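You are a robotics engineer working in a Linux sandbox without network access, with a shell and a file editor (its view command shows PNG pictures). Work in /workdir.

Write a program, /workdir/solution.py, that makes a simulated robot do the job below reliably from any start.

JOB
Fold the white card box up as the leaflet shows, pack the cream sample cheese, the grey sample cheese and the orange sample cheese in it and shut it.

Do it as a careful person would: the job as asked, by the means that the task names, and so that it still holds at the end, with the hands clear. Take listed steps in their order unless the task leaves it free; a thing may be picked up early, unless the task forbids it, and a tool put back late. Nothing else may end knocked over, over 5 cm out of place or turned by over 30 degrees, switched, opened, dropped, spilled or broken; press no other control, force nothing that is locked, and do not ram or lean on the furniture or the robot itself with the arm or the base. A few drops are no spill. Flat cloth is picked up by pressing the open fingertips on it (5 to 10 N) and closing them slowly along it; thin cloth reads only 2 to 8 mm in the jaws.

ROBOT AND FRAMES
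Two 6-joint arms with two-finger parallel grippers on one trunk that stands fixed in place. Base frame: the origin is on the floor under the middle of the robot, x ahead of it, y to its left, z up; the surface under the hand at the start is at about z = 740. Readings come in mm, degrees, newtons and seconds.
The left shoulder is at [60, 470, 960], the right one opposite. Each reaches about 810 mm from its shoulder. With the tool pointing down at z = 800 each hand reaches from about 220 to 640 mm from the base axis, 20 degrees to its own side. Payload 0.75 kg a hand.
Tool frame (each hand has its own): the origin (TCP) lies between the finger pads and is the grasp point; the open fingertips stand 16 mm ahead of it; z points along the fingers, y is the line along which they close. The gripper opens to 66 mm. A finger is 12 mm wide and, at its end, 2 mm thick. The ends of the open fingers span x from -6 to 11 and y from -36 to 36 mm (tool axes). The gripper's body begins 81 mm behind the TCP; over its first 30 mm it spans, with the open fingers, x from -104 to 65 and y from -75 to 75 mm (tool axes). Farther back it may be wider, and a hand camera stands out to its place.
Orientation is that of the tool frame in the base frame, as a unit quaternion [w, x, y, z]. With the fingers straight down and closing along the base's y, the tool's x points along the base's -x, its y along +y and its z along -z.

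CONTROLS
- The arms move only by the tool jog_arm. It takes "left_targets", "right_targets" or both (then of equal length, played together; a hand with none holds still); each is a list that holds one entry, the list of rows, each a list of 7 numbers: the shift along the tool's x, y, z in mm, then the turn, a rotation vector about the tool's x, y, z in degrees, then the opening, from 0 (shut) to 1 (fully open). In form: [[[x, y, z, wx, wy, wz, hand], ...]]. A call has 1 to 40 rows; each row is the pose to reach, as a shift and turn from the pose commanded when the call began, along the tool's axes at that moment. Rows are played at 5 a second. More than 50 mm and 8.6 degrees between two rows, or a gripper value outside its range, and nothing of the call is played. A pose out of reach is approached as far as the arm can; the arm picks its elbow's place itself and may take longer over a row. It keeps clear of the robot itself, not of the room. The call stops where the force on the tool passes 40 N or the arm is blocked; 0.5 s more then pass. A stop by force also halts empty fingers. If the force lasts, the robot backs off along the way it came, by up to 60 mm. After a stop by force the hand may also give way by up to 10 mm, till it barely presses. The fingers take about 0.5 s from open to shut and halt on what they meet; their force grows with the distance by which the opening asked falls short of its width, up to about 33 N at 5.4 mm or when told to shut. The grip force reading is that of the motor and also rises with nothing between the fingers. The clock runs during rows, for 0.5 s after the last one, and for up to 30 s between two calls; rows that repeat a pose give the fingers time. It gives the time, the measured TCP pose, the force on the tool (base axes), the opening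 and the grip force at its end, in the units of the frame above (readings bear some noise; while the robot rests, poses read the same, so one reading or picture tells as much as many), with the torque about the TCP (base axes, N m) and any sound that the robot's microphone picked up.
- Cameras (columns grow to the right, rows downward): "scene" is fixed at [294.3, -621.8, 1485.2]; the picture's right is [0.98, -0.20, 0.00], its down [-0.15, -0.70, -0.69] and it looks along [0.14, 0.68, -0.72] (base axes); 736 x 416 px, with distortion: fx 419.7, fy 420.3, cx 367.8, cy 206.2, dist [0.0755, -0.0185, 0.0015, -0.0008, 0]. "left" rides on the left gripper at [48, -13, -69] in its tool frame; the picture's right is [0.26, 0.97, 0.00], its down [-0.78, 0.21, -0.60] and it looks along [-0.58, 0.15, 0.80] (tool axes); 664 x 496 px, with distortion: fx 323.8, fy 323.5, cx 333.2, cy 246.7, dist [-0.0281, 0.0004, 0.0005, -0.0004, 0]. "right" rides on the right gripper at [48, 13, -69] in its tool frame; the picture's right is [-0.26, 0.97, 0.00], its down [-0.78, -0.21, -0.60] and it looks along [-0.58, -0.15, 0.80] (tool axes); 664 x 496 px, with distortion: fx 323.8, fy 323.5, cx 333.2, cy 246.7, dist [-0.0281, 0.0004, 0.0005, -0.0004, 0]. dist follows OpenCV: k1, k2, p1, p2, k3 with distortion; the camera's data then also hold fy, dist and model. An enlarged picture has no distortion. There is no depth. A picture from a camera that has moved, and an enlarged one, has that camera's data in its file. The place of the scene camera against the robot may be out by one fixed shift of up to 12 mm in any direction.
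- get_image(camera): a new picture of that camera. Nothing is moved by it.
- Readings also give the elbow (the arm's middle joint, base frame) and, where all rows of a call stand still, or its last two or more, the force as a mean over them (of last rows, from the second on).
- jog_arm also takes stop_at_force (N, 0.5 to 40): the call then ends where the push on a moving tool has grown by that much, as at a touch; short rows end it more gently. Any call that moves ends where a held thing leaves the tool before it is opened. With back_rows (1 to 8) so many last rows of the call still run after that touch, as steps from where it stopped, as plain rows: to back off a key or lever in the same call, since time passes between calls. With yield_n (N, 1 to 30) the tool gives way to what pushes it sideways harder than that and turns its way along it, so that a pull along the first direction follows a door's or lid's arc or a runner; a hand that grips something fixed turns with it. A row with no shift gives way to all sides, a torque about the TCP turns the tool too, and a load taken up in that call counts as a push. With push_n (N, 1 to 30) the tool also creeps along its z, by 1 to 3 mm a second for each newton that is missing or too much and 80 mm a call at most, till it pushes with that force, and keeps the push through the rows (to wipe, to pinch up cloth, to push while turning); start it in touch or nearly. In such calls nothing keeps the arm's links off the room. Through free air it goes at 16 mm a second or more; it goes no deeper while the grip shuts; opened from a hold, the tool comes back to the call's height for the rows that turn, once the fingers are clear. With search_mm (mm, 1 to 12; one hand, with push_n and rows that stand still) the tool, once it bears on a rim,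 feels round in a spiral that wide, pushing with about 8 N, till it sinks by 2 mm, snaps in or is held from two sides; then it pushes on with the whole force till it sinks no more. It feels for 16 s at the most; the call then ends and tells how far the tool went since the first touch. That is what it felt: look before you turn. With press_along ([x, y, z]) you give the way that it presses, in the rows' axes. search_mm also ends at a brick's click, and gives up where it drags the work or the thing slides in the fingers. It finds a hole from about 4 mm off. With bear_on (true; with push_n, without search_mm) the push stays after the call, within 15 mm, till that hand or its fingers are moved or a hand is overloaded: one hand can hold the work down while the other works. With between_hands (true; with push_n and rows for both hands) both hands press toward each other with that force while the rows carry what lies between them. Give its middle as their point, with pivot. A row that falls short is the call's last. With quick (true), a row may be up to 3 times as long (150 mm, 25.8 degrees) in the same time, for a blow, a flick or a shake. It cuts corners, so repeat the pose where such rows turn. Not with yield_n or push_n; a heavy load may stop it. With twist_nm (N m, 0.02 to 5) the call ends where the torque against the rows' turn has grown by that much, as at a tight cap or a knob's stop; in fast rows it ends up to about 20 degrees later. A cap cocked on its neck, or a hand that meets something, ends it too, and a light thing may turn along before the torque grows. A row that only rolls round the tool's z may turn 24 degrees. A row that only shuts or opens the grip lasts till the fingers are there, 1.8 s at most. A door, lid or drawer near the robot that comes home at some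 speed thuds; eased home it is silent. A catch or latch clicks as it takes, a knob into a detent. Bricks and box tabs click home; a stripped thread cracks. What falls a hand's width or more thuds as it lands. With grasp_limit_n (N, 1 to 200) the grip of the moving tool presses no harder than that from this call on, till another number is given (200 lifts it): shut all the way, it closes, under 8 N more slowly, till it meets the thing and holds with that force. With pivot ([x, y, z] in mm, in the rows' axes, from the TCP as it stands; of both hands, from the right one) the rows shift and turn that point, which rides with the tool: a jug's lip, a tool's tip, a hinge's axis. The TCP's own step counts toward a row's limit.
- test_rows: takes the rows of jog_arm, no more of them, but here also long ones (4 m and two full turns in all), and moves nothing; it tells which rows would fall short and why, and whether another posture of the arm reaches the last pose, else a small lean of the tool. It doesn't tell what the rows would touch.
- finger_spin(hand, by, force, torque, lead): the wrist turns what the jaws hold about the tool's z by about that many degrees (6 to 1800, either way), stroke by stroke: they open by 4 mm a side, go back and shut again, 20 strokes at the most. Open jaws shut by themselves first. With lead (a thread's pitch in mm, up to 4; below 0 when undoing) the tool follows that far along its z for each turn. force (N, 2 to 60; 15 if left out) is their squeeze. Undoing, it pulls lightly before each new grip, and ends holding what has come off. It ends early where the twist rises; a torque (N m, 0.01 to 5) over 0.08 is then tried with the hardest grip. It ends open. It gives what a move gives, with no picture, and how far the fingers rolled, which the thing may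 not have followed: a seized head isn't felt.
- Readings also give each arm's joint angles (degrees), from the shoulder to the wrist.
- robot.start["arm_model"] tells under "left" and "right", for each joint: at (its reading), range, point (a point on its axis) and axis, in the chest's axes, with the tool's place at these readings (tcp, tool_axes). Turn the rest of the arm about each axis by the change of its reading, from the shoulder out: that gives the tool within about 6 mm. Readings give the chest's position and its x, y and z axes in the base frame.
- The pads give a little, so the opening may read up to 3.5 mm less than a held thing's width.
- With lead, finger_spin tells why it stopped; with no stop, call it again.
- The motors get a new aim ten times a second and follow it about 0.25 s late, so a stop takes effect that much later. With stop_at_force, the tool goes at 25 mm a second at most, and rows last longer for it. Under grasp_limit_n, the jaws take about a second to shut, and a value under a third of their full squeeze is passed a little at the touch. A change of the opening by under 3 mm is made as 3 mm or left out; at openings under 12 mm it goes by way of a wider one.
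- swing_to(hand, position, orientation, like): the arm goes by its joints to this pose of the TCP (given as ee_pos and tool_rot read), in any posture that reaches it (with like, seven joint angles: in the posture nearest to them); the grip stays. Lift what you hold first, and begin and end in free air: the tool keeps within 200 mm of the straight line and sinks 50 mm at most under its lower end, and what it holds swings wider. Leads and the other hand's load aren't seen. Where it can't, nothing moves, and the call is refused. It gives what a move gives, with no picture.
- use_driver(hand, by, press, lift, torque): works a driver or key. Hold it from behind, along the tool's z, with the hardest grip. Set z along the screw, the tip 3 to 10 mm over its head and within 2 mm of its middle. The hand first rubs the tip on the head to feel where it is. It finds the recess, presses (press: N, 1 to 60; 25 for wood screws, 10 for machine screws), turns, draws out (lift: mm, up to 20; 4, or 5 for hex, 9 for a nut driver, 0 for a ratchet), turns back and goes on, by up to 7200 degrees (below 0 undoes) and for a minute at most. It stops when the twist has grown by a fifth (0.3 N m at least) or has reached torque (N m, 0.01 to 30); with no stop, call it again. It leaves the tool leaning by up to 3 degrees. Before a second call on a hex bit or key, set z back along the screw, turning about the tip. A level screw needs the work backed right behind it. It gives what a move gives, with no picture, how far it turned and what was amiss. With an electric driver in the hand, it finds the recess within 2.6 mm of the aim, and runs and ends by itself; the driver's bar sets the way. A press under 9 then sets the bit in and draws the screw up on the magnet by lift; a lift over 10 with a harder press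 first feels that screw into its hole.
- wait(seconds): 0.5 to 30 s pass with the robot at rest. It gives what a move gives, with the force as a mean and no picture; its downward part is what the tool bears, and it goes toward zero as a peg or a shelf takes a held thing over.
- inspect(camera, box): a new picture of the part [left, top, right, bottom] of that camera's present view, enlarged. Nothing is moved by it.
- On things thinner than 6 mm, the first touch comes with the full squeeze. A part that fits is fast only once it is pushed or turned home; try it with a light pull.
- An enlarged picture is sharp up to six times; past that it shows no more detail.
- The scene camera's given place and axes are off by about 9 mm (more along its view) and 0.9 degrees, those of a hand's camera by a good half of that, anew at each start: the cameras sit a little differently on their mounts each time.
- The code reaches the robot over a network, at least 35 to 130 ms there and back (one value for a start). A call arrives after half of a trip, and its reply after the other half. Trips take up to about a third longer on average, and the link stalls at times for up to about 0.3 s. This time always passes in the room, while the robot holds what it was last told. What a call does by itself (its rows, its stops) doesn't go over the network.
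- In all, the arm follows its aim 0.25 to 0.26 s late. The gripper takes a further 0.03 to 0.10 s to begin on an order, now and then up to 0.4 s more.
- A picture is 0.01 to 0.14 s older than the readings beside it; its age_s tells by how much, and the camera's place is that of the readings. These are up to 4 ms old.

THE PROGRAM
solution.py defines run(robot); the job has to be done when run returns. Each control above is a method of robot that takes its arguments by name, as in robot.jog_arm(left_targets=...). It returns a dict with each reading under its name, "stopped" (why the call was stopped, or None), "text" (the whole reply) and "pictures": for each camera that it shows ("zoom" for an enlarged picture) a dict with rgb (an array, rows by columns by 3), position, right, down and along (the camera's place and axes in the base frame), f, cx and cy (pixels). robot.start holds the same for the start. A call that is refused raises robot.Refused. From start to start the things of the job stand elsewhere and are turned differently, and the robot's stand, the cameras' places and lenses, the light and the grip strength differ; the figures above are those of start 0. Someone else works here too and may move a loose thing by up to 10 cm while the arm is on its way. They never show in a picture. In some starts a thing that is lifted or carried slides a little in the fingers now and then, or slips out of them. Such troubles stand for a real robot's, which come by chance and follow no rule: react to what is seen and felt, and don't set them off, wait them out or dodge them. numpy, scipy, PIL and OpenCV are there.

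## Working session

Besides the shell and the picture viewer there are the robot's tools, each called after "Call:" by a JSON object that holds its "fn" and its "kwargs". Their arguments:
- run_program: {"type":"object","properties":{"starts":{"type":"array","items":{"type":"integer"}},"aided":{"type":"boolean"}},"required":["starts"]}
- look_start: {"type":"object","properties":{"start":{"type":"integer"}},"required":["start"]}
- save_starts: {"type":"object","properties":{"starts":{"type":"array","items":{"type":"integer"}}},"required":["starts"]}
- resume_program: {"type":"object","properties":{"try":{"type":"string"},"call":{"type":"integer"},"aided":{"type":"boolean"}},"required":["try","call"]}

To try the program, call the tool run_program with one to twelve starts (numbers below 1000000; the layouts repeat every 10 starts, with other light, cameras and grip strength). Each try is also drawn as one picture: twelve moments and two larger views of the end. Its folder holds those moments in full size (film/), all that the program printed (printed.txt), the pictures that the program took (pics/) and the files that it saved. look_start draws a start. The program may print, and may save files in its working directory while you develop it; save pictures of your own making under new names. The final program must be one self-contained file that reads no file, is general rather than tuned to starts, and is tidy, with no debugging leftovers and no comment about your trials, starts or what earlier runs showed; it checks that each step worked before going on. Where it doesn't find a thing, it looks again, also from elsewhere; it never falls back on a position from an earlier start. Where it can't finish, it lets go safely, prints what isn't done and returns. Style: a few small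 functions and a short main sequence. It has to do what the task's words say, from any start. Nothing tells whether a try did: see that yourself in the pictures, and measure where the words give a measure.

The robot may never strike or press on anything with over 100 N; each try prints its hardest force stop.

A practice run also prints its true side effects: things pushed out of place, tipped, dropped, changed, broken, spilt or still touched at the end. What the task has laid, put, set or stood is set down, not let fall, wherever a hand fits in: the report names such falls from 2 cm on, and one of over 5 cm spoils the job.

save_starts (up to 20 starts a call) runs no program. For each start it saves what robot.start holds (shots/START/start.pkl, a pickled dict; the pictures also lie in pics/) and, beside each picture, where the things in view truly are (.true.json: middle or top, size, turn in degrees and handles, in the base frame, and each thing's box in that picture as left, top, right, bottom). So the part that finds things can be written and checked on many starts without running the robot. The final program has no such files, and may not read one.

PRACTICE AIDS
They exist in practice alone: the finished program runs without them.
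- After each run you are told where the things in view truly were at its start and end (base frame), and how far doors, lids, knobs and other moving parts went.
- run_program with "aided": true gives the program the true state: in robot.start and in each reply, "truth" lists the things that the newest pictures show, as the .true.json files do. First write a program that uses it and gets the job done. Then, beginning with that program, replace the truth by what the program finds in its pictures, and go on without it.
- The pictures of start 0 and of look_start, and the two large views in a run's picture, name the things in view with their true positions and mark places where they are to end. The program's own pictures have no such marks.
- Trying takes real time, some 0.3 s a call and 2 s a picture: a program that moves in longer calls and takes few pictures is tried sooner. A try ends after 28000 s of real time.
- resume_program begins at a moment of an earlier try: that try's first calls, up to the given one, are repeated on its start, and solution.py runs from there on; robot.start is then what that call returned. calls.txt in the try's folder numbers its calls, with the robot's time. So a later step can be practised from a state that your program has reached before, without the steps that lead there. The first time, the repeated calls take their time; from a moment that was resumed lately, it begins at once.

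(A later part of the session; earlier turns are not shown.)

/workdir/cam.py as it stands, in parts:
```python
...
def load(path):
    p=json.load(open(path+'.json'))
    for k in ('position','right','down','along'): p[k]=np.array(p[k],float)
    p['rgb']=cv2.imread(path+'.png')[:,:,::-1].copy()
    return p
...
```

```bash
cd /workdir && cat src/c_vision.py src/d_move.py src/e_calib.py
```

```text
# ---------------------------------------------------------------- cameras and model fitting
# A state holds the box pose, the fold angles and the errors of the robot's own figures:
# per arm six joint offsets and a shoulder shift, per camera a shift, a turn and a focal error.

TABLE_Z = 740.0


def first_state():
    state = {"box": np.array([420, 0, TABLE_Z + HALF_CARD, 0, 0, 0]), "folds": np.zeros(len(FOLDS))}
    state.update({side + " arm": np.zeros(9) for side in SIDES})
    state.update({name: np.zeros(7) for name in (*SIDES, "scene")})
    return state


def arm_error(state, side, q):
    """The motion that takes the tool from where it is read to where it is."""
    error = state[side + " arm"]
    return motion(error[6:]) @ forward(side, q + error[:6]) @ np.linalg.inv(forward(side, q))


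class View:
    """One picture, with its camera and the edge images that the fits use."""

    def __init__(self, name, picture, q=None):
        self.name, self.q, self.lens = name, q, picture
        self.pose = np.eye(4)
        self.pose[:3] = np.column_stack([picture[k] for k in ("right", "down", "along", "position")])
        self.rgb = picture["rgb"].astype(np.float32)
        self.white = np.log(self.rgb[..., 2] + 20)
        self.wood = np.log(self.rgb[..., 0] + 20) - self.white
        smooth = cv2.GaussianBlur(self.rgb, (0, 0), 1)
        dark = smooth.max(2) < 0.42 * np.percentile(smooth[..., 2], 95)
        dark = cv2.morphologyEx(dark.astype(np.uint8), cv2.MORPH_OPEN, np.ones((9, 9)))
        self.clear = np.zeros(dark.shape, np.float32)
        self.clear[4:-4, 4:-4] = 1 - cv2.dilate(dark, np.ones((9, 9)))[4:-4, 4:-4]

    def camera(self, state):
        pose = self.pose @ motion(state[self.name][:3], state[self.name][3:6])
        return pose if self.q is None else arm_error(state, self.name, self.q) @ pose

    def project(self, state, points):
        p = apply(np.linalg.inv(self.camera(state)), points)
        x, y = (np.clip(p[..., i] / np.maximum(p[..., 2], 1), -2, 2) for i in (0, 1))
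        k1, k2, p1, p2, k3 = self.lens.get("dist", np.zeros(5))
        r = np.minimum(x * x + y * y, 3)
        s = 1 + r * (k1 + r * (k2 + r * k3)) + state[self.name][6] / 100
        x, y = x * s + 2 * p1 * x * y + p2 * (r + 2 * x * x), y * s + p1 * (r + 2 * y * y) + 2 * p2 * x * y
        return np.stack([self.lens["cx"] + self.lens["f"] * x,
                         self.lens["cy"] + self.lens.get("fy", self.lens["f"]) * y], -1)

    def edges(self, state):
        """The model's visible border points, with their pixels and their outward normals in the picture."""
        points, normals, panels = visible_edges(state, self.camera(state)[:3, 3])
        at, out, along = (self.project(state, on_panels(state, p, panels))
                          for p in (points, points + normals, points + np.cross(Z, normals)))
        across = unit_rows((along - at) @ [[0, 1], [-1, 0]])
        return points, panels, at, across * np.sign(((out - at) * across).sum(1))[:, None]

    def drop(self, image, blur, pixels, normals):
        """How steeply an image falls along the normals at these pixels."""
        smooth = cv2.GaussianBlur(image, (0, 0), blur)
        slope = np.dstack([cv2.Sobel(smooth, -1, *d) * self.clear * blur / 8 for d in ((1, 0), (0, 1))])
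        return -(sample(slope, pixels) * normals).sum(-1)

    def match(self, state, reach):
        """For each border point the card edge within reach pixels: points, panels, pixels, normals, found."""
        points, panels, at, normals = self.edges(state)
        steps = np.arange(-reach, reach + 0.01, 0.25)
        pixels = at[:, None] + steps[:, None] * normals[:, None]
        drop = self.drop(self.white, max(0.8, reach / 8), pixels, normals[:, None])
        best = (np.minimum(drop, 0.1 + 0.1 * drop) * (1 - 0.5 * (steps / reach) ** 2)).argmax(1)
        index = np.arange(len(at))
        found = (drop[index, best] > 0.03) & (best > 0) & (best < len(steps) - 1)
        seen = sample(self.clear, at[:, None])[:, 0] > 0.9
        return [a[seen] for a in (points, panels, pixels[index, best] - 0.3 * normals, normals, found)]


def sample(image, pixels):
    return cv2.remap(image, np.float32(pixels), None, cv2.INTER_LINEAR)


def fit(state, views, spread, prior=None, reaches=(14, 9, 6, 4, 2.5, 2.5)):
    """Fit the entries of the state that have a spread to the card's edges; also gives their covariance."""
    prior = prior or state
    free = [(key, i, s) for key, sd in spread.items() for i, s in enumerate(sd) if s > 0]

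    def moved(change):
        new = {key: value.copy() for key, value in state.items()}
        for (key, i, _), d in zip(free, change):
            new[key][i] += d
        return new

    stiffness = np.diag([s ** -2.0 for _, _, s in free])
    for reach in reaches:
        blocks = []
        for view in views:
            *matches, found = view.match(state, reach)
            points, panels, pixels, normals = (a[found] for a in matches)
            world = on_panels(state, points, panels)

            def misfit(s, key=None):
                at = view.project(s, on_panels(s, points, panels) if key in ("box", "folds") else world)
                return ((at - pixels) * normals).sum(1)

            now = misfit(state)
            blocks.append(np.column_stack([now] + [
                (misfit(moved(d), key) - now) / 0.01 if key.split()[0] in ("box", "folds", view.name) else 0 * now
                for d, (key, _, _) in zip(np.eye(len(free)) * 0.01, free)]))
        misfits, slopes = np.vstack(blocks)[:, 0], np.vstack(blocks)[:, 1:]
        pull = stiffness @ [prior[key][i] - state[key][i] for key, i, _ in free]
        change = np.zeros(len(free))
        for _ in range(6):
            weight = 0.25 / (1 + ((misfits + slopes @ change) / (reach / 4)) ** 2)
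            information = slopes.T @ (slopes * weight[:, None]) + stiffness
            change = np.linalg.solve(information, pull - slopes.T @ (weight * misfits))
        state = moved(change)
    return state, np.linalg.inv(information)


def agreement(state, views, panels=None):
    """Share of the model's border points in clear view that lie on an edge, and how many those are."""
    hits = []
    for view in views:
        _, on, _, _, found = view.match(state, 2.5)
        hits += [f for f, i in zip(found, on) if panels is None or list(PANELS)[i] in panels]
    return (np.mean(hits) if hits else 0.0), int(np.sum(hits))


def outline_score(view, pixels, normals, blur):
    """How well each set of pixels follows a card edge against the wooden table."""
    white = view.drop(view.white, blur, pixels, normals)
    wood = view.drop(-view.wood, blur, pixels, normals)
    return np.clip(np.minimum(white, wood), 0, 0.06).sum(1)


def search_box(state, view, reach, swing):
    """Try places within reach mm and turns within swing degrees; gives the state that suits the picture best."""
    steps = np.arange(-reach, reach + 1, 6.0)
    shifts = np.array([(x, y, 0) for x in steps for y in steps])
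    best = (-1, None)
    for yaw in np.arange(-swing, swing + 1, 3):
        trial = dict(state, box=state["box"] + [0, 0, 0, 0, 0, yaw])
        points, panels, _, normals = (a[::5] for a in view.edges(trial))
        pixels = view.project(trial, on_panels(trial, points, panels) + shifts[:, None])
        score = outline_score(view, pixels, normals, max(1.5, view.lens["f"] / 330))
        if score.max() > best[0]:
            best = (score.max(), dict(trial, box=trial["box"] + np.r_[shifts[score.argmax()], 0, 0, 0]))
    return best[1]


def search_wrist(state, view):
    """Coarse turn of a wrist that brings the model onto the blank in its camera's picture."""
    steps = np.arange(-48, 49, 3.0)
    shifts = np.array([(x, y) for x in steps for y in steps])
    best = (-1, None)
    for roll in range(-6, 7, 2):
        trial = dict(state, **{view.name: state[view.name] + [0, 0, 0, 0, 0, roll, 0]})
        _, _, at, normals = view.edges(trial)
        score = outline_score(view, at[::2] + shifts[:, None], normals[::2], 3)
        if score.max() > best[0]:
            x, y = np.degrees(shifts[score.argmax()] / view.lens["f"]) * 0.85
            best = (score.max(), dict(state, **{view.name: trial[view.name] + [0, 0, 0, y, -x, 0, 0]}))
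    return best[1]


# ---------------------------------------------------------------- moving the hands

FULL_OPENING = 66.0
STICTION = np.array([0.25, 0.9, 0.55, 0.25, 0.27, 0.5])  # degrees by which each joint trails its aim
SAG = np.array([0, 1.25, 0.35, 0, 0.2, 0])  # degrees by which each joint hangs below its aim
STIFFNESS = np.array([60, 290, 250, 20, 40, 12])  # N m per radian


class Aim:
    """A tool pose given by where a point of the tool goes, with an opening and a force to exert there."""

    def __init__(self, point, pointing, closing, tip=(3, 0, 16), opening=None, push=(0, 0, 0)):
        z = unit(pointing)
        y = unit(closing - z * (z @ closing))
        self.pose = np.eye(4)
        self.pose[:3, :3] = np.column_stack([np.cross(y, z), y, z])
        self.pose[:3, 3] = point - self.pose[:3, :3] @ tip
        self.tip, self.opening, self.push = tip, opening, push


def between(a, b, t):
    step = shift_and_turn(np.linalg.inv(a) @ b) * t
    return a @ motion(step[:3], step[3:])


class Hand:
    """One arm: where it was last aimed, and which way its joints' friction is loaded."""

    def __init__(self, side):
        self.side = side
        self.command = None
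        self.row = np.r_[np.zeros(6), FULL_OPENING, np.zeros(6)]  # joint angles, opening, joint preload
        self.lag = np.zeros(6)

    def restart(self, command, q):
        self.command, self.row, self.lag = command, np.r_[q, self.row[6], np.zeros(6)], np.zeros(6)


class Rig:
    """The robot, with what it has learned about itself and the box."""

    def __init__(self, robot):
        self.robot, self.reading = robot, robot.start
        self.state = first_state()
        self.hands = {side: Hand(side) for side in SIDES}

    def joints(self, side):
        return np.delete(self.reading[side + "_joint angles"], 2)

    def read_pose(self, side):
        w, x, y, z = self.reading[side + "_tool_rot"]
        return motion(self.reading[side + "_ee_pos"], Rotation.from_quat([x, y, z, w]).as_rotvec(degrees=True))

    def pose(self, side):
        """Where the tool truly is."""
        return arm_error(self.state, side, self.joints(side)) @ self.read_pose(side)

    def goal(self, side):
        """Where the tool is meant to be."""
        error = self.state[side + " arm"]
        return motion(error[6:]) @ forward(side, self.hands[side].row[:6] + error[:6])

    def solve(self, side, pose):
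        """Joint readings at which the tool is truly at this pose, or None."""
        error = self.state[side + " arm"]
        q = inverse(side, motion(-error[6:]) @ pose)
        return None if q is None else q - error[:6]

    def swing(self, side, pose):
        """Go to a pose by the joints; after this the commanded pose is known exactly."""
        x, y, z, w = Rotation.from_matrix(pose[:3, :3]).as_quat()
        hand, q = self.hands[side], inverse(side, pose)
        self.reading = self.robot.swing_to(hand=side, position=pose[:3, 3].tolist(), orientation=[w, x, y, z],
                                           like=np.insert(q, 2, 0).tolist())
        hand.restart(pose, q)

    def plan(self, side, aims, speed):
        """Rows of joint angles, opening and joint preload, in one list per aim."""
        row, pose, legs = self.hands[side].row, self.goal(side), []
        for aim in aims:
            q = self.solve(side, aim.pose)
            if q is None:
                raise Failed(f"the {side} hand cannot reach {aim.pose[:3, 3].round()}")
            torque = jacobian(side, q, aim.tip)[:3].T @ aim.push / 1000
            end = np.r_[q, row[6] if aim.opening is None else aim.opening, np.degrees(torque / STIFFNESS)]
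            step = shift_and_turn(np.linalg.inv(pose) @ aim.pose)
            count = int(1 + max(np.linalg.norm(step[:3]) * 5 / speed, np.linalg.norm(step[3:]) / 6.5,
                                abs(q - row[:6]).max() / 10))
            leg = np.linspace(row, end, count + 1)
            for i in range(1, count):
                straight = self.solve(side, between(pose, aim.pose, i / count))
                leg[i, :6] = np.nan if straight is None else straight
            if not abs(np.diff(leg[:, :6], axis=0)).max() < 25:
                leg = np.linspace(row, end, 2 * count + 1)
            legs.append(leg)
            row, pose = end, aim.pose
        return legs

    def move(self, speed=200, options=None, **paths):
        """Take one or both hands through their aims, in step with each other."""
        legs = {side: self.plan(side, path, speed) for side, path in paths.items()}
        tracks = {side: [self.hands[side].row] for side in legs}
        for i in range(max(map(len, legs.values()))):
            count = max(len(leg[i]) - 1 for leg in legs.values() if i < len(leg))
            for side, track in tracks.items():
                leg = legs[side][i] if i < len(legs[side]) else np.array([track[-1]] * 2)
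                at = np.arange(1, count + 1) / count * (len(leg) - 1)
                track += list(np.array([np.interp(at, range(len(leg)), column) for column in leg.T]).T)
        self.play({side: self.commands(side, track[1:]) for side, track in tracks.items()}, **(options or {}))

    def commands(self, side, track):
        """Commanded poses that lead each joint by its friction, sag and preload, so that it follows the track."""
        hand, commands = self.hands[side], []
        for row in track:
            hand.lag = np.clip(hand.lag + (row[:6] - hand.row[:6]) * 2, -STICTION, STICTION)
            hand.row = row
            commands.append((forward(side, row[:6] + row[7:] + hand.lag - SAG), row[6] / FULL_OPENING))
        return commands

    def play(self, aims, **options):
        aims = self.in_short_rows(aims)
        for first in range(0, len(next(iter(aims.values()))), 40):
            rows = {}
            for side, poses in aims.items():
                back = np.linalg.inv(self.hands[side].command)
                rows[side + "_targets"] = [[[*shift_and_turn(back @ pose).tolist(), float(np.clip(opening, 0, 1))]
                                            for pose, opening in poses[first:first + 40]]]
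                self.hands[side].command = poses[first:first + 40][-1][0]
            self.reading = self.robot.jog_arm(**rows, **options)
            if self.reading["stopped"] or "out of reach" in self.reading["text"]:
                for side in aims:
                    self.hands[side].restart(self.read_pose(side), self.joints(side))
                raise Failed(f"the arm was stopped: {self.reading['stopped'] or self.reading['text'][-250:]}")

    def in_short_rows(self, aims):
        """Split rows that are longer than a call allows."""
        short, last = {side: [] for side in aims}, {side: self.hands[side].command for side in aims}
        for row in zip(*aims.values()):
            steps = [shift_and_turn(np.linalg.inv(last[side]) @ pose) for side, (pose, _) in zip(aims, row)]
            count = int(1 + max(max(np.linalg.norm(s[:3]) / 48, np.linalg.norm(s[3:]) / 8.3) for s in steps))
            for side, (pose, opening) in zip(aims, row):
                short[side] += [(between(last[side], pose, (i + 1) / count), opening) for i in range(count)]
                last[side] = pose
        return short

    def view(self, name, part=None):
        """A new picture of a camera, or an enlarged part of it."""
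        if part is None:
            picture = self.robot.get_image(camera=name)["pictures"][name]
        else:
            picture = self.robot.inspect(camera=name, box=part)["pictures"]["zoom"]
        return View(name, picture, self.joints(name) if name in SIDES else None)

    def scene_view(self, middle, radius):
        """The scene camera's enlarged picture of what lies within radius mm of a point."""
        whole = View("scene", self.robot.start["pictures"]["scene"])
        ring = [middle + radius * np.array([np.cos(a), np.sin(a), 0]) for a in np.arange(0, 6.3, 0.5)]
        pixels, size = whole.project(self.state, np.array(ring)), whole.rgb.shape[1::-1]
        low, high = np.clip(pixels.min(0), 0, np.subtract(size, 20)), np.clip(pixels.max(0), 20, size)
        return self.scene_part(low, high)

    def scene_part(self, low, high):
        return self.view("scene", [int(v) for v in (*low, *high)])


# ---------------------------------------------------------------- finding the box, calibrating on it

OUTWARD = {"left": 1, "right": -1}
BOX_LOOSE = [30, 30, 0, 0, 0, 10]
ARM_SPREAD = [1.5, 1.5, 1.5, 2.5, 2, 2.5, 1.5, 1.5, 1.5]
CAMERA_SPREAD = [6, 6, 6, 0.6, 0.6, 0.6, 0.4]


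def leaning(side, point, lean=0.0, sway=0.0, roll=0.0):
    """Fingertips at point, leaning away from the shoulder, swayed sideways and rolled about the fingers."""
    away = np.subtract(point, SHOULDER[side])
    m = turn(Z, np.degrees(np.arctan2(away[1], away[0]))) @ turn(Y, -lean) @ turn(X, sway) @ turn(Z, -roll)
    return Aim(np.asarray(point, float), -m[:3, 2], m[:3, 1])


def rest_pose(side):
    return leaning(side, (300, OUTWARD[side] * 480, 990))


def survey_poses(rig, side):
    """Varied postures from which the wrist camera sees the blank."""
    s, poses = OUTWARD[side], []
    for x, y, height, lean, sway, roll in ((-60, 60, 170, 15, 0, 0), (-40, 60, 100, 10, 20, 60),
                                           (-80, 40, 130, 35, -20, 70), (-20, 80, 90, 5, -20, 0),
                                           (-60, 40, 110, 35, 15, -40), (0, 90, 150, 10, -10, -70),
                                           (-90, 60, 90, 0, 20, -50)):
        point = np.array([rig.state["box"][0] + x, rig.state["box"][1] - 50 + s * (y + 30), TABLE_Z + height])
        for _ in range(30):
            pose = leaning(side, point, lean, s * sway, -s * roll)
            if inverse(side, motion(15 * unit(point - SHOULDER[side])) @ pose.pose) is not None:
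                poses.append(pose)
                break
            point = point + 10 * unit((SHOULDER[side] - point) * [1, 1, 0])
    return poses


def calibrate(rig):
    for side in SIDES:
        rig.swing(side, rest_pose(side).pose)
    scene = rig.view("scene")
    state = search_box(rig.state, scene, 180, 36)
    state, _ = fit(state, [scene], {"box": BOX_LOOSE, "scene": CAMERA_SPREAD}, reaches=(6, 4, 2.5, 2.5))
    rig.state, prior = state, dict(first_state(), box=state["box"])
    views = [rig.scene_view(apply(box_pose(state), (0, -70, 0)), 260)]
    spread = {"box": BOX_LOOSE, "scene": CAMERA_SPREAD}
    for side in SIDES:
        spread.update({side: CAMERA_SPREAD, side + " arm": ARM_SPREAD})
        for i, pose in enumerate(survey_poses(rig, side)):
            rig.move(**{side: [pose]})
            view = rig.view(side)
            if i == 0:
                alone = search_wrist(rig.state, view)
                alone, _ = fit(alone, [view], {side: [30, 30, 30, 5, 5, 5]})
                rig.state = adopt(rig.state, alone, view)
            views.append(view)
            rig.state, _ = fit(rig.state, views, spread, prior, reaches=(14, 7, 4, 2.5))
            print(side, agreement(rig.state, [view]), rig.joints(side) - rig.hands[side].row[:6])
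        rig.move(**{side: [rest_pose(side)]})
    return views


def adopt(state, alone, view):
    return dict(state, **{view.name: alone[view.name]})
```

```bash
cd /workdir && cat mk.py dev/devlib.py dev/chk.py dev/e9.py dev/e11.py dev/load.py dev/body.py
```

```text
#!/usr/bin/env python3
"""mk.py experiment.py [checkpoint.pkl]: build a practice solution.py"""
import sys,glob,pickle,base64,zlib
s=''.join(open(f).read() for f in sorted(glob.glob('/workdir/src/[a-y]_*.py')))+open('/workdir/dev/devlib.py').read()
if len(sys.argv)>2:
    exec(open('/workdir/dev/getck.py').read()); d=getck(sys.argv[2])
    s+='\nBLOB=%r\n'%base64.b64encode(zlib.compress(pickle.dumps(d))).decode(); print('resume at call',d['n'])
else: s+='\nBLOB=None\n'
s+=open(sys.argv[1]).read()
compile(s,'solution.py','exec'); open('/workdir/solution.py','w').write(s)

import pickle, base64, zlib, time
np.set_printoptions(precision=2, suppress=True, linewidth=200)
TN={'right side':('side',-1),'left side':('side',1),'right front ear':('front ear',-1),'left front ear':('front ear',1),'right back ear':('back ear',-1),'left back ear':('back ear',1),'right lid wing':('wing',-1),'left lid wing':('wing',1),'front wall':'front','wall top':'rim','inner wall':'inner','back wall':'back','lid':'lid','lid flap':'flap'}
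def short(n): return n if isinstance(n,str) else ''.join(w[0] for w in n[0].split())+'-+'[n[1]>0]
def truth(rig):
    T=rig.reading.get('truth') or []
    ang={TN[t['name'][15:]]:t['now'] for t in T if 'now' in t}
    b=[t for t in T if t['name']=='white card box']
    return (None if not b else np.array([*b[0]['centre'],b[0]['tilt'],0,b[0]['yaw']%360-180])),ang
def tell(rig,tag=''):
    b,ang=truth(rig)
    s=f"[{rig.robot.n}] {tag} t={rig.reading['t']:.0f} box {None if b is None else b[[0,1,2,3,5]].astype(int)} "+' '.join(f'{short(k)}={v:.0f}' for k,v in ang.items() if abs(v)>.6)
    for h in SIDES:
        e=(rig.pose(h)[:3,3]-rig.goal(h)[:3,3])
        if rig.pose(h)[2,3]<950: s+=f" |{h[0]} e{e.round(0).astype(int)} F{np.round(rig.reading[h+'_ft_force']).astype(int)} w{rig.reading[h+'_gripper_width']:.0f}"
    snd=[l for l in rig.reading['text'].split('\n') if not l.startswith(('t:','left_','right_','chest','left joints','right joints'))]
    print(s,*snd)
class Count:
    def __init__(s,r,n=0): s._r=r; s.n=n; s.start=r.start; s.Refused=r.Refused
    def __getattr__(s,k):
        f=getattr(s._r,k)
        def g(**kw): s.n+=1; return f(**kw)
        return g
def checkpoint(rig,name=''): logit(rig); print('checkpoint',name,'call',rig.robot.n)
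def restore(robot,blob):
    d=pickle.loads(zlib.decompress(base64.b64decode(blob))); rig=Rig(Count(robot,d.pop('n')))
    for h,v in d.pop('hands').items():
        if 'row' not in v: v['row']=np.r_[v['q'],v['opening'],np.zeros(6)]
        rig.hands[h].__dict__.update({k:v[k] for k in('row','command','lag')})
    sc=d.pop('scene0'); sc['rgb']=np.zeros((416,736,3),np.uint8)
    rig.robot.start=dict(robot.start,pictures={'scene':sc}); rig.__dict__.update(d); return rig
def keep(view,name):
    pickle.dump((view.name,view.lens,view.q),open(f'view_{name}.pkl','wb'))
def B(rig,u,v,h): return apply(box_pose(rig.state),(u,v,h))
def Bd(rig,d): return box_pose(rig.state)[:3,:3]@np.array(d,float)
def snap(rig,r=170,mid=(0,0,20)): return rig.scene_view(B(rig,*mid),r)
def relocate(rig,search=False):
    v=rig.scene_view(B(rig,0,-70,0),260); b,ang=truth(rig)
    for k,a in ang.items(): rig.state['folds'][FOLDS.index(k)]=a
    if search: rig.state=search_box(rig.state,v,40,12)
    rig.state,_=fit(rig.state,[v],{'box':BOX_LOOSE}); print('located',rig.state['box'],agreement(rig.state,[v]))
DRY=False
def shot(*a,**k): pass
def setf(rig,name,a): rig.state['folds'][FOLDS.index(name)]=a
def grip(rig,h,w,limit=None,rows=3):
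    hd=rig.hands[h]; hd.row=hd.row.copy(); hd.row[6]=w
    if DRY: return
    rig.play({h:[(hd.command,w/66)]*rows},**({} if limit is None else {'grasp_limit_n':limit}))
def ang(rig,name): return rig.state['folds'][FOLDS.index(name)] if DRY else truth(rig)[1].get(name,np.nan)
def tipat(rig,h,tip): return apply(np.linalg.inv(box_pose(rig.state)),apply(rig.pose(h),tip)).round(1) if not DRY else 0
LOG={}
def pack(rig):
    d={k:v for k,v in rig.__dict__.items() if k not in('robot','reading','hands')}
    d['hands']={h:dict(rig.hands[h].__dict__) for h in SIDES}; d['n']=rig.robot.n
    d['reading']={k:v for k,v in rig.reading.items() if k!='pictures'}; d['scene0']={k:v for k,v in rig.robot.start['pictures']['scene'].items() if k!='rgb'}
    return pickle.dumps(d)
def logit(rig):
    with open('log.pkl','ab') as f: pickle.dump((rig.robot.n,pack(rig)),f)
_play0=Rig.play
def _logplay(self,aims,**k):
    try: _play0(self,aims,**k)
    finally: logit(self)
Rig.play=_logplay
def run(robot):
    rig=restore(robot,BLOB) if BLOB else Rig(Count(robot))
    try: main(rig)
    except Failed as e: print('FAILED',e)
def truebox(rig):
    if DRY: return
    b,a=truth(rig)
    if b is not None: rig.state['box'][[0,1,5]]=b[[0,1,5]]+[2,3,.6]
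def A(rig,p,pointing,closing,tip=(3,0,16),w=None,push=(0,0,0)): return Aim(B(rig,*p),Bd(rig,pointing),Bd(rig,closing),tip,w,Bd(rig,push))
#!/usr/bin/env python3
"""chk.py experiment.py [ck.pkl]: dry run with clearance checks; shot(rig) draws."""
exec(open('/workdir/dev/load.py').read()); exec(open('/workdir/dev/body.py').read())
from scipy.spatial import ConvexHull
SHOTS=[]
def hulls(side,pose,opening):
    out=[]
    for lo,hi in (((-20,-75,-100),(20,75,-68)),((-38,-22,-130),(20,22,-80)),((-62,-10,-125),(-38,10,-105)),((20,-22,-92),(60,22,-68)),((-30,-28,-225),(25,28,-130))):
        out.append(apply(pose,_box(lo,hi,999)))
    out.append(apply(pose@motion((-88,0,-110),(0,27,0)),_box((-23,-25,-14),(23,25,14),999)))
    for f in fingers(opening):
        out.append(apply(pose,f[f[:,2]>-35])); out.append(apply(pose,f[f[:,2]<-31]))
    q=inverse(side,pose)
    if q is not None:
        a=arm_pts(side,q); out+=[a[:len(_FA)],a[len(_FA):]]
    return out
def draw(state,hands,tag='',views=((-90,0),(180,0),(180,89.9)),scale=1.15,size=(430,380),mid=None):
    tris=[]
    for side,(pose,op) in hands.items():
        for P in hulls(side,pose,op):
            for s in ConvexHull(P,qhull_options='QJ').simplices: tris.append((P[s],(200,120,60) if side=='left' else (60,90,210)))
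    for name,m in panel_poses(state['folds'],box_pose(state)).items():
        o=np.array(PANELS[name][3],float); o=apply(m,np.c_[o,np.zeros(len(o))]); c=o.mean(0)
        col=(235,235,235) if name in('floor','lid') else (150,230,230) if 'ear' in str(name) else (170,225,170) if isinstance(name,tuple) else (220,190,230)
        for a,b in zip(o,np.roll(o,-1,0)): tris.append((np.array([a,b,c]),col))
    ims=[]; mid=apply(box_pose(state),(0,0,70) if mid is None else mid)
    for az,el in views:
        az,el=np.radians([az,el]); e=np.array([np.cos(az)*np.cos(el),np.sin(az)*np.cos(el),np.sin(el)]); r=unit(np.cross(Z,e)); u=np.cross(e,r)
        W,H=size; im=np.full((H,W,3),255,np.uint8); zb=np.full((H,W),-1e9)
        pr=lambda P: np.c_[W/2+(P-mid)@r*scale,H/2-(P-mid)@u*scale,(P-mid)@e]
        for T,col in tris:
            p=pr(T); n=np.cross(T[1]-T[0],T[2]-T[0]); 
            if np.linalg.norm(n)<1e-3: continue
            n=unit(n); sh=.55+.45*abs(n@unit(e+.5*u+.3*r))
            lo=np.clip(np.floor(p[:,:2].min(0))-1,0,(W,H)).astype(int); hi=np.clip(np.ceil(p[:,:2].max(0))+2,0,(W,H)).astype(int)
            if (hi<=lo).any(): continue
            m=np.zeros((hi[1]-lo[1],hi[0]-lo[0]),np.uint8); cv2.fillConvexPoly(m,np.round((p[:,:2]-lo)*16).astype(np.int32),1,8,4)
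            yy,xx=np.nonzero(m); yy+=lo[1]; xx+=lo[0]
            if abs(n@e)>.03: co=np.linalg.solve(np.c_[p[:,:2],np.ones(3)],p[:,2]); z=np.clip(co[0]*xx+co[1]*yy+co[2],p[:,2].min(),p[:,2].max())
            else: z=np.full(len(xx),p[:,2].max()); sh=.3
            k=z>zb[yy,xx]; zb[yy[k],xx[k]]=z[k]; im[yy[k],xx[k]]=np.array(col)*sh
        if el<.01: y=int(pr(np.array([[0,0,740.]]))[0,1]); cv2.line(im,(0,y+1),(W,y+1),(60,140,190),1)
        cv2.putText(im,f'{tag} az{np.degrees(az):.0f}',(3,12),0,.4,(0,0,0)); ims.append(im)
    return ims
def panel_gaps(state,P):
    """least distance from points to each panel's faces"""
    out={}
    for name,m in panel_poses(state['folds'],box_pose(state)).items():
        L=apply(np.linalg.inv(m),P); hull=cv2.convexHull(np.float32(PANELS[name][3]))[:,0]
        d=np.max([(L[:,:2]-a)@unit([b[1]-a[1],a[0]-b[0]]) for a,b in zip(hull,np.roll(hull,-1,0))],0)
        out[name]=(np.hypot(np.maximum(d,0),np.maximum(abs(L[:,2])-0,0))-1.5).min()
    return out
class Fake:
    Refused=Exception
    def __init__(s): s.start={'t':0}
    def wait(s,**k): return RIG.reading
def shot(rig,tag='',**k): SHOTS.extend(draw(rig.state,{h:(rig.goal(h),rig.hands[h].row[6]) for h in SIDES},tag,**k))
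TR={}; STAT={}
def _aims(self,side,track):
    TR[side]=track; h=self.hands[side]; h.row=track[-1]; return track
def _play(self,aims,**kw):
    global RIG; RIG=self
    n=len(next(iter(aims.values()))); self.reading['t']+=n/5+.6; self.robot.n+=1+(n-1)//40
    for i in range(n):
        parts={}
        for h in SIDES:
            row=TR[h][i] if h in aims else self.hands[h].row; e=self.state[h+' arm']
            parts[h]=hand_parts(h,motion(e[6:])@forward(h,row[:6]+e[:6]),row[6])
            if h in aims:
                for k,v in (('stand',stand_gap(parts[h])),('table',min(parts[h][k][:,2].min() for k in('body','arm'))-740),('q4',abs(row[4]))):
                    STAT[h[0]+k]=min(STAT.get(h[0]+k,1e9),v)
        STAT['hh']=min(STAT.get('hh',1e9),gap(*parts.values()))
def tell(rig,tag=''):
    s=f'{tag:12s} t={rig.reading["t"]:.0f} '+' '.join(f'{k}={v:.0f}' for k,v in STAT.items() if v<30); STAT.clear()
    for h in SIDES:
        for k,P in hand_parts(h,rig.goal(h),rig.hands[h].row[6]).items():
            g={short(n) if not isinstance(n,str) else n:v for n,v in panel_gaps(rig.state,P).items() if v<6}
            if g: s+=f' |{h[0]}.{k} '+','.join(f'{n}:{v:.0f}' for n,v in g.items())
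    print(s)
Rig.commands=_aims; Rig.play=_play
def snap(*a,**k): pass
def checkpoint(*a): pass
def relocate(*a,**k): pass
DRY=True
if __name__=='__main__':
    BLOB=None
    if len(sys.argv)>2:
        exec(open('/workdir/dev/getck.py').read()); d=getck(sys.argv[2]); BLOB=base64.b64encode(zlib.compress(pickle.dumps(d)))
    exec(open(sys.argv[1]).read())
    try: run(Fake())
    except Failed as e: print('FAILED',e)
    if SHOTS: grid(SHOTS,3)
def run(robot):
    try: main(restore(robot,BLOB))
    except Failed as e: print('FAILED',e)
def main(rig):
    def brake(s,u,h,roll,w,H=0,v=-20,lean=8,op=None):
        m=turn(Y,-s*roll)@turn(X,lean)
        return A(rig,(s*u,v,h),-m[:3,2],-m[:3,0],tip=(10,s*(w/2+1),16),push=(0,0,-H),w=op)
    def tips(tag,s):
        if DRY: return tell(rig,tag)
        w=rig.reading['right_gripper_width']; print(f'  {tag} a={ang(rig,("side",s)):.1f} w={w:.1f}',tipat(rig,'right',(10,s*w/2,16))[[0,2]],tipat(rig,'right',(10,-s*w/2,16))[[0,2]],rig.reading['right_finger_force'],rig.reading['right_ft_force'][2])
    s,bias,limit,H=-1,-8,10,16; S=('side',s)
    rig.move(right=[brake(s,65,60,0,66,op=66),brake(s,65,14,bias,66)])
    rig.move(speed=40,right=[brake(s,65,1.5,bias,66),brake(s,65,1.5,bias,66,8),brake(s,65,1.5,bias,66,H)]); tips('down',s)
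    rig.move(speed=40,options={'grasp_limit_n':limit},right=[brake(s,65,1.5,bias+.1*i,62,H,op=0) for i in range(3)]); tips('squeeze',s)
    for roll in (0,8,16,24,32):
        rig.move(speed=80,right=[brake(s,65,1.5,roll,60,H)]); tips(f'roll {roll}',s)
        if rig.reading['right_gripper_width']<45 and not DRY: break
    rig.move(speed=80,right=[brake(s,65,1.5,roll,66,5,op=66),brake(s,65,1.5,roll,66,0,op=66),brake(s,55,25,roll,66)]); tips('open',s)
    truebox(rig)
    def hold(z,H=0): return A(rig,(-10,-20,z),(0,.55,-.83),(-.35,.8,.5),tip=(3,0,16),w=0,push=(0,0,-H))
    def push(a,r,below=0,N=0,L=0):
        a=np.radians(a); rad=np.array([-np.cos(a),0,np.sin(a)]); tan=np.array([np.sin(a),0,np.cos(a)])
        return A(rig,(-76.5,35,0)+r*rad-below*tan,(.27,-.12,-.95),(1,0,.3),tip=(3,-33.3,16),w=66,push=-N*rad+L*tan)
    rig.move(right=[hold(60),hold(15)]); rig.move(speed=40,right=[hold(1.5),hold(1.5,16)]); tell(rig,'hold')
    rig.move(left=[push(60,120)])
    for top in (45,70,95,120,140,160):
        a0=ang(rig,S) if not DRY else max(top-70,5)
        rig.move(speed=100,left=[push(a0,62,12)])
        rig.move(speed=60,left=[push(a,44 if a<50 else 40,10 if a<40 else 3,2,2) for a in np.linspace(a0,top,6)]); setf(rig,S,top); tell(rig,f'fold {top}')
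        if top==120: shot(rig)
        rig.move(speed=100,left=[push(a,46,10) for a in np.linspace(top,max(top-75,0),5)]); tell(rig,'back')
    for i in range(2):
        rig.reading=rig.robot.wait(seconds=10); tell(rig,'wait')
def main(rig):
    S=('side',-1); E=('front ear',-1); truebox(rig); setf(rig,S,72)
    def push(e,r=42,L=0,hh=34,off=4):
        setf(rig,E,e); m=panel_poses(rig.state['folds'])[E]
        return A(rig,apply(m,(-76.5-hh,78.4+r,-off)),(.0,-.25,-.95),(1,0,0),tip=(3,0,16),w=8,push=L*m[:3,2])
    rig.move(left=[push(0,hh=110,off=15),push(0,hh=60,off=28),push(0,off=25)]); tell(rig,'pre')
    for top,L in ((90,1),(130,2),(175,5)):
        rig.move(speed=80,left=[push(e,L=L*e/top) for e in np.arange(top-75,top+1,15)]); tell(rig,f'fold {top}')
        if top==175: shot(rig); snap(rig,90,(-50,60,20))
        rig.move(speed=100,left=[push(e,off=20) for e in np.arange(top,top-91,-15)]); tell(rig,'back')
import glob,pickle,json,sys,os
exec(''.join(open(f).read() for f in sorted(glob.glob('/workdir/src/[a-y]_*.py')))+open('/workdir/dev/devlib.py').read())
def grid(ims,cols,path='/workdir/v/a.png',size=None):
    if size: ims=[cv2.resize(i,size,interpolation=cv2.INTER_AREA) for i in ims]
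    h=max(i.shape[0] for i in ims); w=max(i.shape[1] for i in ims)
    ims=[cv2.copyMakeBorder(i,0,h-i.shape[0],0,w-i.shape[1],0) for i in ims]; ims+=[0*ims[0]]*(-len(ims)%cols)
    cv2.imwrite(path,np.vstack([np.hstack(ims[i:i+cols]) for i in range(0,len(ims),cols)]))
def lastrun(): return sorted(glob.glob('/workdir/runs/*'),key=lambda s:int(s.split('/')[-1].split('_')[0]))[-1]
def zooms(n=3,cols=3,size=(520,400),pat='*zoom*'): grid([cv2.imread(f) for f in sorted(glob.glob(lastrun()+f'/pics/{pat}.png'))][-n:],cols,size=size)

from scipy.spatial import cKDTree
def _box(lo,hi,st=7):
    g=np.stack(np.meshgrid(*[np.linspace(a,b,max(2,int((b-a)/st)+2)) for a,b in zip(lo,hi)]),-1).reshape(-1,3)
    return g[((g==lo)|(g==hi)).any(1)]
_BODY=np.vstack([_box((-20,-75,-100),(20,75,-68)),_box((-38,-22,-130),(20,22,-80)),_box((-62,-10,-125),(-38,10,-105)),
  apply(motion((-88,0,-110),(0,27,0)),_box((-23,-25,-14),(23,25,14))),_box((20,-22,-92),(60,22,-68)),_box((-30,-28,-225),(25,28,-130),10)])
def finger_pts(opening,s):
    P=[]
    for d in list(np.arange(0,20,1.5))+list(np.arange(20,75,3)):
        yi=opening/2+.3+d*.085; yo=opening/2+2+min(d,50)*.40+max(0,min(d,70)-50)*.2; hw=5.3+min(d,62)*.38; c=3-3*d/70
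        ring=_box((c-hw,yi,0),(c+hw,yo,0),3)[:,:2]; ring=np.unique(ring,axis=0)
        ring=ring[(abs(abs(ring[:,0]-c)-hw)<1e-6)|(abs(ring[:,1]-yi)<1e-6)|(abs(ring[:,1]-yo)<1e-6)]
        P+=[(x,s*y,16-d) for x,y in ring]
    return np.vstack([np.array(P),_box((-20,opening/2+6,-70),(20,opening/2+26,-56))*[1,s,1]])
_FC={}
def fingers(opening):
    k=round(opening)
    if k not in _FC: _FC[k]=[finger_pts(k,s) for s in (1,-1)]
    return _FC[k]
def arm_pts(side,q):
    q=q*JOINT_SIGN[side]; e=motion(SHOULDER[side])@turn(Z,q[0])@turn(Y,q[1])@motion(UPPER_ARM)@turn(Y,q[2]-90)
    return np.vstack([apply(e,_FA),apply(e@turn(X,q[3]),_FB)])
_FA=_box((-25,-40,-25),(200,40,25),15); _FB=_box((200,-35,-22),(320,35,22),12)
def hand_parts(side,pose,opening):
    q=inverse(side,pose); f=fingers(opening)
    return {'f+':apply(pose,f[0]),'f-':apply(pose,f[1]),'body':apply(pose,_BODY),'arm':arm_pts(side,q) if q is not None else apply(pose,_BODY[:1])}
def gap(A,B_): return cKDTree(np.vstack(list(A.values()))).query(np.vstack(list(B_.values())))[0].min()
def stand_gap(A):
    P=np.vstack(list(A.values())); return np.hypot(np.maximum(P[:,0]-185,0),np.maximum(P[:,2]-815,0)).min()
```

View /workdir/start0/pics/000_scene.png

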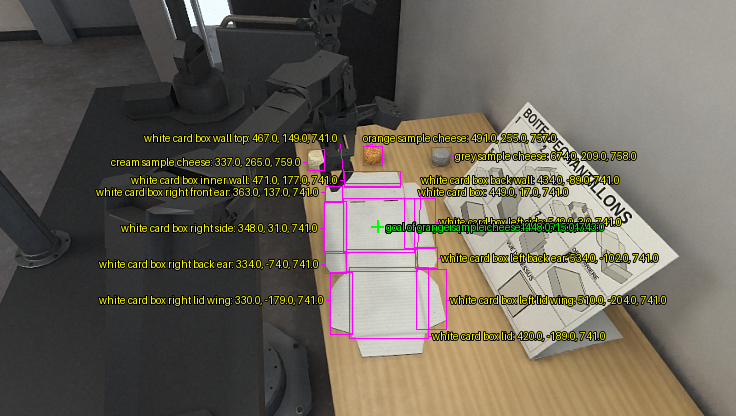

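```bash
cd /workdir && ls runs runs/022_start0 runs/022_start0/pics v shots/0 shots/0/pics pics; cat shots/0/pics/*scene.true.json | python3 -c "
import json,sys
d=json.load(sys.stdin)
for t in (d if isinstance(d,list) else d['things']): print(t)
"; cat dev/e5.py; cat dev/getck.py
```

```text
pics:

runs:
002_start0
003_start0
004_start0
005_start0
006_start0
007_start0
008_start0
009_start0
010_start0
011_start0
012_start0
013_start0
014_start0
015_start0
016_start0
017_start0
018_start0
019_start0
020_start0
021_start0
022_start0

runs/022_start0:
calls.txt
film
film.png
log.pkl
pics
printed.txt
solution.py

runs/022_start0/pics:
107_zoom.json
107_zoom.png

shots/0:
pics
start.pkl

shots/0/pics:
000_left.json
000_left.png
000_left.true.json
000_right.json
000_right.png
000_right.true.json
000_scene.json
000_scene.png
000_scene.true.json

v:
a.png
b.png
ba5.pkl
blank.png
corr5.pkl
fit5.pkl
leaflet.png
{'name': 'white card box', 'centre': [449.0, 17.0, 741.0], 'size': [153.0, 163.0, 3.0], 'yaw': 172.0, 'tilt': 0, 'foot_top_z': [740.0, 743.0], 'box': [343, 198, 414, 252]}
{'name': 'cream sample cheese', 'centre': [337.0, 265.0, 759.0], 'size': [52.0, 52.0, 38.0], 'yaw': 144.0, 'tilt': 0, 'foot_top_z': [740.0, 778.0], 'box': [307, 149, 324, 170]}
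{'name': 'white card box inside', 'top': [448.0, 15.0, 743.0], 'size': [126.0, 126.0], 'yaw': 172.0}
{'name': 'grey sample cheese', 'centre': [674.0, 209.0, 758.0], 'size': [52.0, 52.0, 36.0], 'yaw': 148.0, 'tilt': 0, 'foot_top_z': [740.0, 776.0], 'box': [431, 147, 451, 167]}
{'name': 'orange sample cheese', 'centre': [491.0, 255.0, 757.0], 'size': [52.0, 52.0, 34.0], 'yaw': -140.0, 'tilt': 0, 'foot_top_z': [740.0, 774.0], 'box': [363, 146, 382, 165]}
{'name': 'white card box right back ear', 'centre': [334.0, -74.0, 741.0], 'handles': [[335.0, -96.0, 741.0]], 'moves': 'turns', 'axis': [-0.99, 0.14, 0.0], 'pivot': [337.0, -47.0, 741.0], 'now': 0.0, 'shut_open': [90.0, 0.0], 'box': [325, 251, 346, 273]}
{'name': 'white card box back wall', 'centre': [434.0, -89.0, 741.0], 'moves': 'turns', 'axis': [-0.99, 0.14, 0.0], 'pivot': [437.0, -64.0, 741.0], 'now': -0.0, 'shut_open': [90.0, 0.0], 'box': [346, 249, 417, 271]}
{'name': 'white card box right side', 'centre': [348.0, 31.0, 741.0], 'moves': 'turns', 'axis': [0.14, 0.99, 0.0], 'pivot': [373.0, 27.0, 741.0], 'now': -0.0, 'shut_open': [90.0, 0.0], 'box': [324, 201, 346, 253]}
{'name': 'white card box right lid wing', 'centre': [330.0, -179.0, 741.0], 'handles': [[314.0, -189.0, 741.0]], 'moves': 'turns', 'axis': [0.14, 0.99, 0.0], 'pivot': [349.0, -179.0, 741.0], 'now': 0.0, 'shut_open': [90.0, 0.0], 'box': [330, 272, 352, 334]}
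{'name': 'white card box lid', 'centre': [420.0, -189.0, 741.0], 'moves': 'turns', 'axis': [-0.99, 0.14, 0.0], 'pivot': [431.0, -113.0, 741.0], 'now': 0.0, 'shut_open': [90.0, 0.0], 'box': [349, 267, 428, 338]}
{'name': 'white card box left back ear', 'centre': [534.0, -102.0, 741.0], 'handles': [[521.0, -122.0, 741.0]], 'moves': 'turns', 'axis': [-0.99, 0.14, 0.0], 'pivot': [539.0, -75.0, 741.0], 'now': 0.0, 'shut_open': [90.0, 0.0], 'box': [415, 247, 437, 268]}
{'name': 'white card box inner wall', 'centre': [471.0, 177.0, 741.0], 'handles': [[473.0, 193.0, 741.0]], 'moves': 'turns', 'axis': [0.99, -0.14, 0.0], 'pivot': [468.0, 153.0, 741.0], 'now': 0.0, 'shut_open': [90.0, 0.0], 'box': [344, 171, 400, 186]}
{'name': 'white card box right front ear', 'centre': [363.0, 137.0, 741.0], 'handles': [[371.0, 159.0, 741.0]], 'moves': 'turns', 'axis': [0.99, -0.14, 0.0], 'pivot': [359.0, 108.0, 741.0], 'now': -0.0, 'shut_open': [90.0, 0.0], 'box': [325, 186, 342, 202]}
{'name': 'white card box left lid wing', 'centre': [510.0, -204.0, 741.0], 'handles': [[522.0, -218.0, 741.0]], 'moves': 'turns', 'axis': [-0.14, -0.99, 0.0], 'pivot': [491.0, -199.0, 741.0], 'now': 0.0, 'shut_open': [90.0, 0.0], 'box': [416, 269, 446, 329]}
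{'name': 'white card box wall top', 'centre': [467.0, 149.0, 741.0], 'moves': 'turns', 'axis': [0.99, -0.14, 0.0], 'pivot': [467.0, 146.0, 741.0], 'now': -0.0, 'shut_open': [90.0, 0.0], 'box': [344, 183, 400, 187]}
{'name': 'white card box left side', 'centre': [549.0, 3.0, 741.0], 'moves': 'turns', 'axis': [-0.14, -0.99, 0.0], 'pivot': [524.0, 6.0, 741.0], 'now': -0.0, 'shut_open': [90.0, 0.0], 'box': [404, 198, 435, 248]}

from scipy.spatial import cKDTree
def _box(lo,hi,st=7):
    g=np.stack(np.meshgrid(*[np.linspace(a,b,max(2,int((b-a)/st)+2)) for a,b in zip(lo,hi)]),-1).reshape(-1,3)
    return g[((g==lo)|(g==hi)).any(1)]
_BODY=np.vstack([_box((-20,-75,-100),(20,75,-68)),_box((-38,-22,-130),(20,22,-80)),_box((-62,-10,-125),(-38,10,-105)),
  apply(motion((-88,0,-110),(0,27,0)),_box((-23,-25,-14),(23,25,14))),_box((20,-22,-92),(60,22,-68)),_box((-30,-28,-225),(25,28,-130),10)])
def finger_pts(opening,s):
    P=[]
    for d in list(np.arange(0,20,1.5))+list(np.arange(20,75,3)):
        yi=opening/2+.3+d*.085; yo=opening/2+2+min(d,50)*.40+max(0,min(d,70)-50)*.2; hw=5.3+min(d,62)*.38; c=3-3*d/70
        ring=_box((c-hw,yi,0),(c+hw,yo,0),3)[:,:2]; ring=np.unique(ring,axis=0)
        ring=ring[(abs(abs(ring[:,0]-c)-hw)<1e-6)|(abs(ring[:,1]-yi)<1e-6)|(abs(ring[:,1]-yo)<1e-6)]
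        P+=[(x,s*y,16-d) for x,y in ring]
    return np.vstack([np.array(P),_box((-20,opening/2+6,-70),(20,opening/2+26,-56))*[1,s,1]])
_FC={}
def fingers(opening):
    k=round(opening)
    if k not in _FC: _FC[k]=[finger_pts(k,s) for s in (1,-1)]
    return _FC[k]
def arm_pts(side,q):
    q=q*JOINT_SIGN[side]; e=motion(SHOULDER[side])@turn(Z,q[0])@turn(Y,q[1])@motion(UPPER_ARM)@turn(Y,q[2]-90)
    return np.vstack([apply(e,_FA),apply(e@turn(X,q[3]),_FB)])
_FA=_box((-25,-40,-25),(200,40,25),15); _FB=_box((200,-35,-22),(320,35,22),12)
def hand_parts(side,pose,opening):
    q=inverse(side,pose); f=fingers(opening)
    return {'f+':apply(pose,f[0]),'f-':apply(pose,f[1]),'body':apply(pose,_BODY),'arm':arm_pts(side,q) if q is not None else apply(pose,_BODY[:1])}
def gap(A,B_): return cKDTree(np.vstack(list(A.values()))).query(np.vstack(list(B_.values())))[0].min()
def stand_gap(A):
    P=np.vstack(list(A.values())); return np.hypot(np.maximum(P[:,0]-185,0),np.maximum(P[:,2]-815,0)).min()
import re
def run(robot):
    rig=restore(robot,BLOB); rng=np.random.default_rng(0); out=[]
    def rows(h,poses,g):
        back=np.linalg.inv(rig.hands[h].command); return [[[*shift_and_turn(back@p).tolist(),g/66] for p in poses]]
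    n=0
    while n<50:
        P={}
        for h in SIDES:
            e=leaning(h,(400+rng.uniform(-40,40),rng.uniform(-30,30)-OUTWARD[h]*20,780+rng.uniform(0,60)),rng.uniform(0,35),rng.uniform(-30,30),rng.uniform(-100,100))
            P[h]=[motion((0,OUTWARD[h]*d,0))@e for d in np.linspace(170,0,35)]
        if any(inverse(h,p) is None or inverse(h,p)[4]<15 for h in SIDES for p in P[h]): continue
        g=rng.choice([0,66.]); n+=1
        t=robot.test_rows(left_targets=rows('left',P['left'],g),right_targets=rows('right',P['right'],g))['text']
        m=re.findall(r'\(row (\d+): ([^;]*)',t)
        if not m: continue
        i,why=min((int(a)-1,b) for a,b in m); H={h:hand_parts(h,P[h][i],g) for h in SIDES}
        d=min((cKDTree(a).query(b)[0].min().round(),ka,kb) for ka,a in H['left'].items() for kb,b in H['right'].items())
        out.append((why[-14:],i,int(g),int(d[0]),d[1],d[2],int(min(stand_gap(H[h]) for h in SIDES))))
    n=0
    while n<25:
        h='left'; e=leaning(h,(200,rng.uniform(0,150),rng.uniform(745,790)),rng.uniform(0,45),rng.uniform(-30,40),rng.uniform(-100,100))
        P=[motion((d,0,0))@e for d in np.linspace(170,0,35)]
        if any(inverse(h,p) is None or inverse(h,p)[4]<15 for p in P): continue
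        n+=1; t=robot.test_rows(left_targets=rows(h,P,66),right_targets=rows('right',[rest_pose('right')]*35,66))['text']; m=re.findall(r'\(row (\d+): ([^;]*)',t)
        if m: i=int(m[0][0])-1; out.append((m[0][1][-8:],i,int(stand_gap(hand_parts(h,P[i],66)))))
    for o in sorted(out): print(*o,end='; ')
import pickle,glob
def getck(spec):
    """'runs/x/ck.pkl' or 'RUN:CALL'"""
    if spec.endswith('.pkl'): d=pickle.load(open(spec,'rb'))
    else:
        r,n=spec.split(':'); f=open(glob.glob(f'/workdir/runs/{int(r):03d}_*')[0]+'/log.pkl','rb'); L={}
        try:
            while 1: k,v=pickle.load(f); L[k]=v
        except EOFError: pass
        d=pickle.loads(L[int(n)])
    d['scene0'].pop('rgb',None); return d
```

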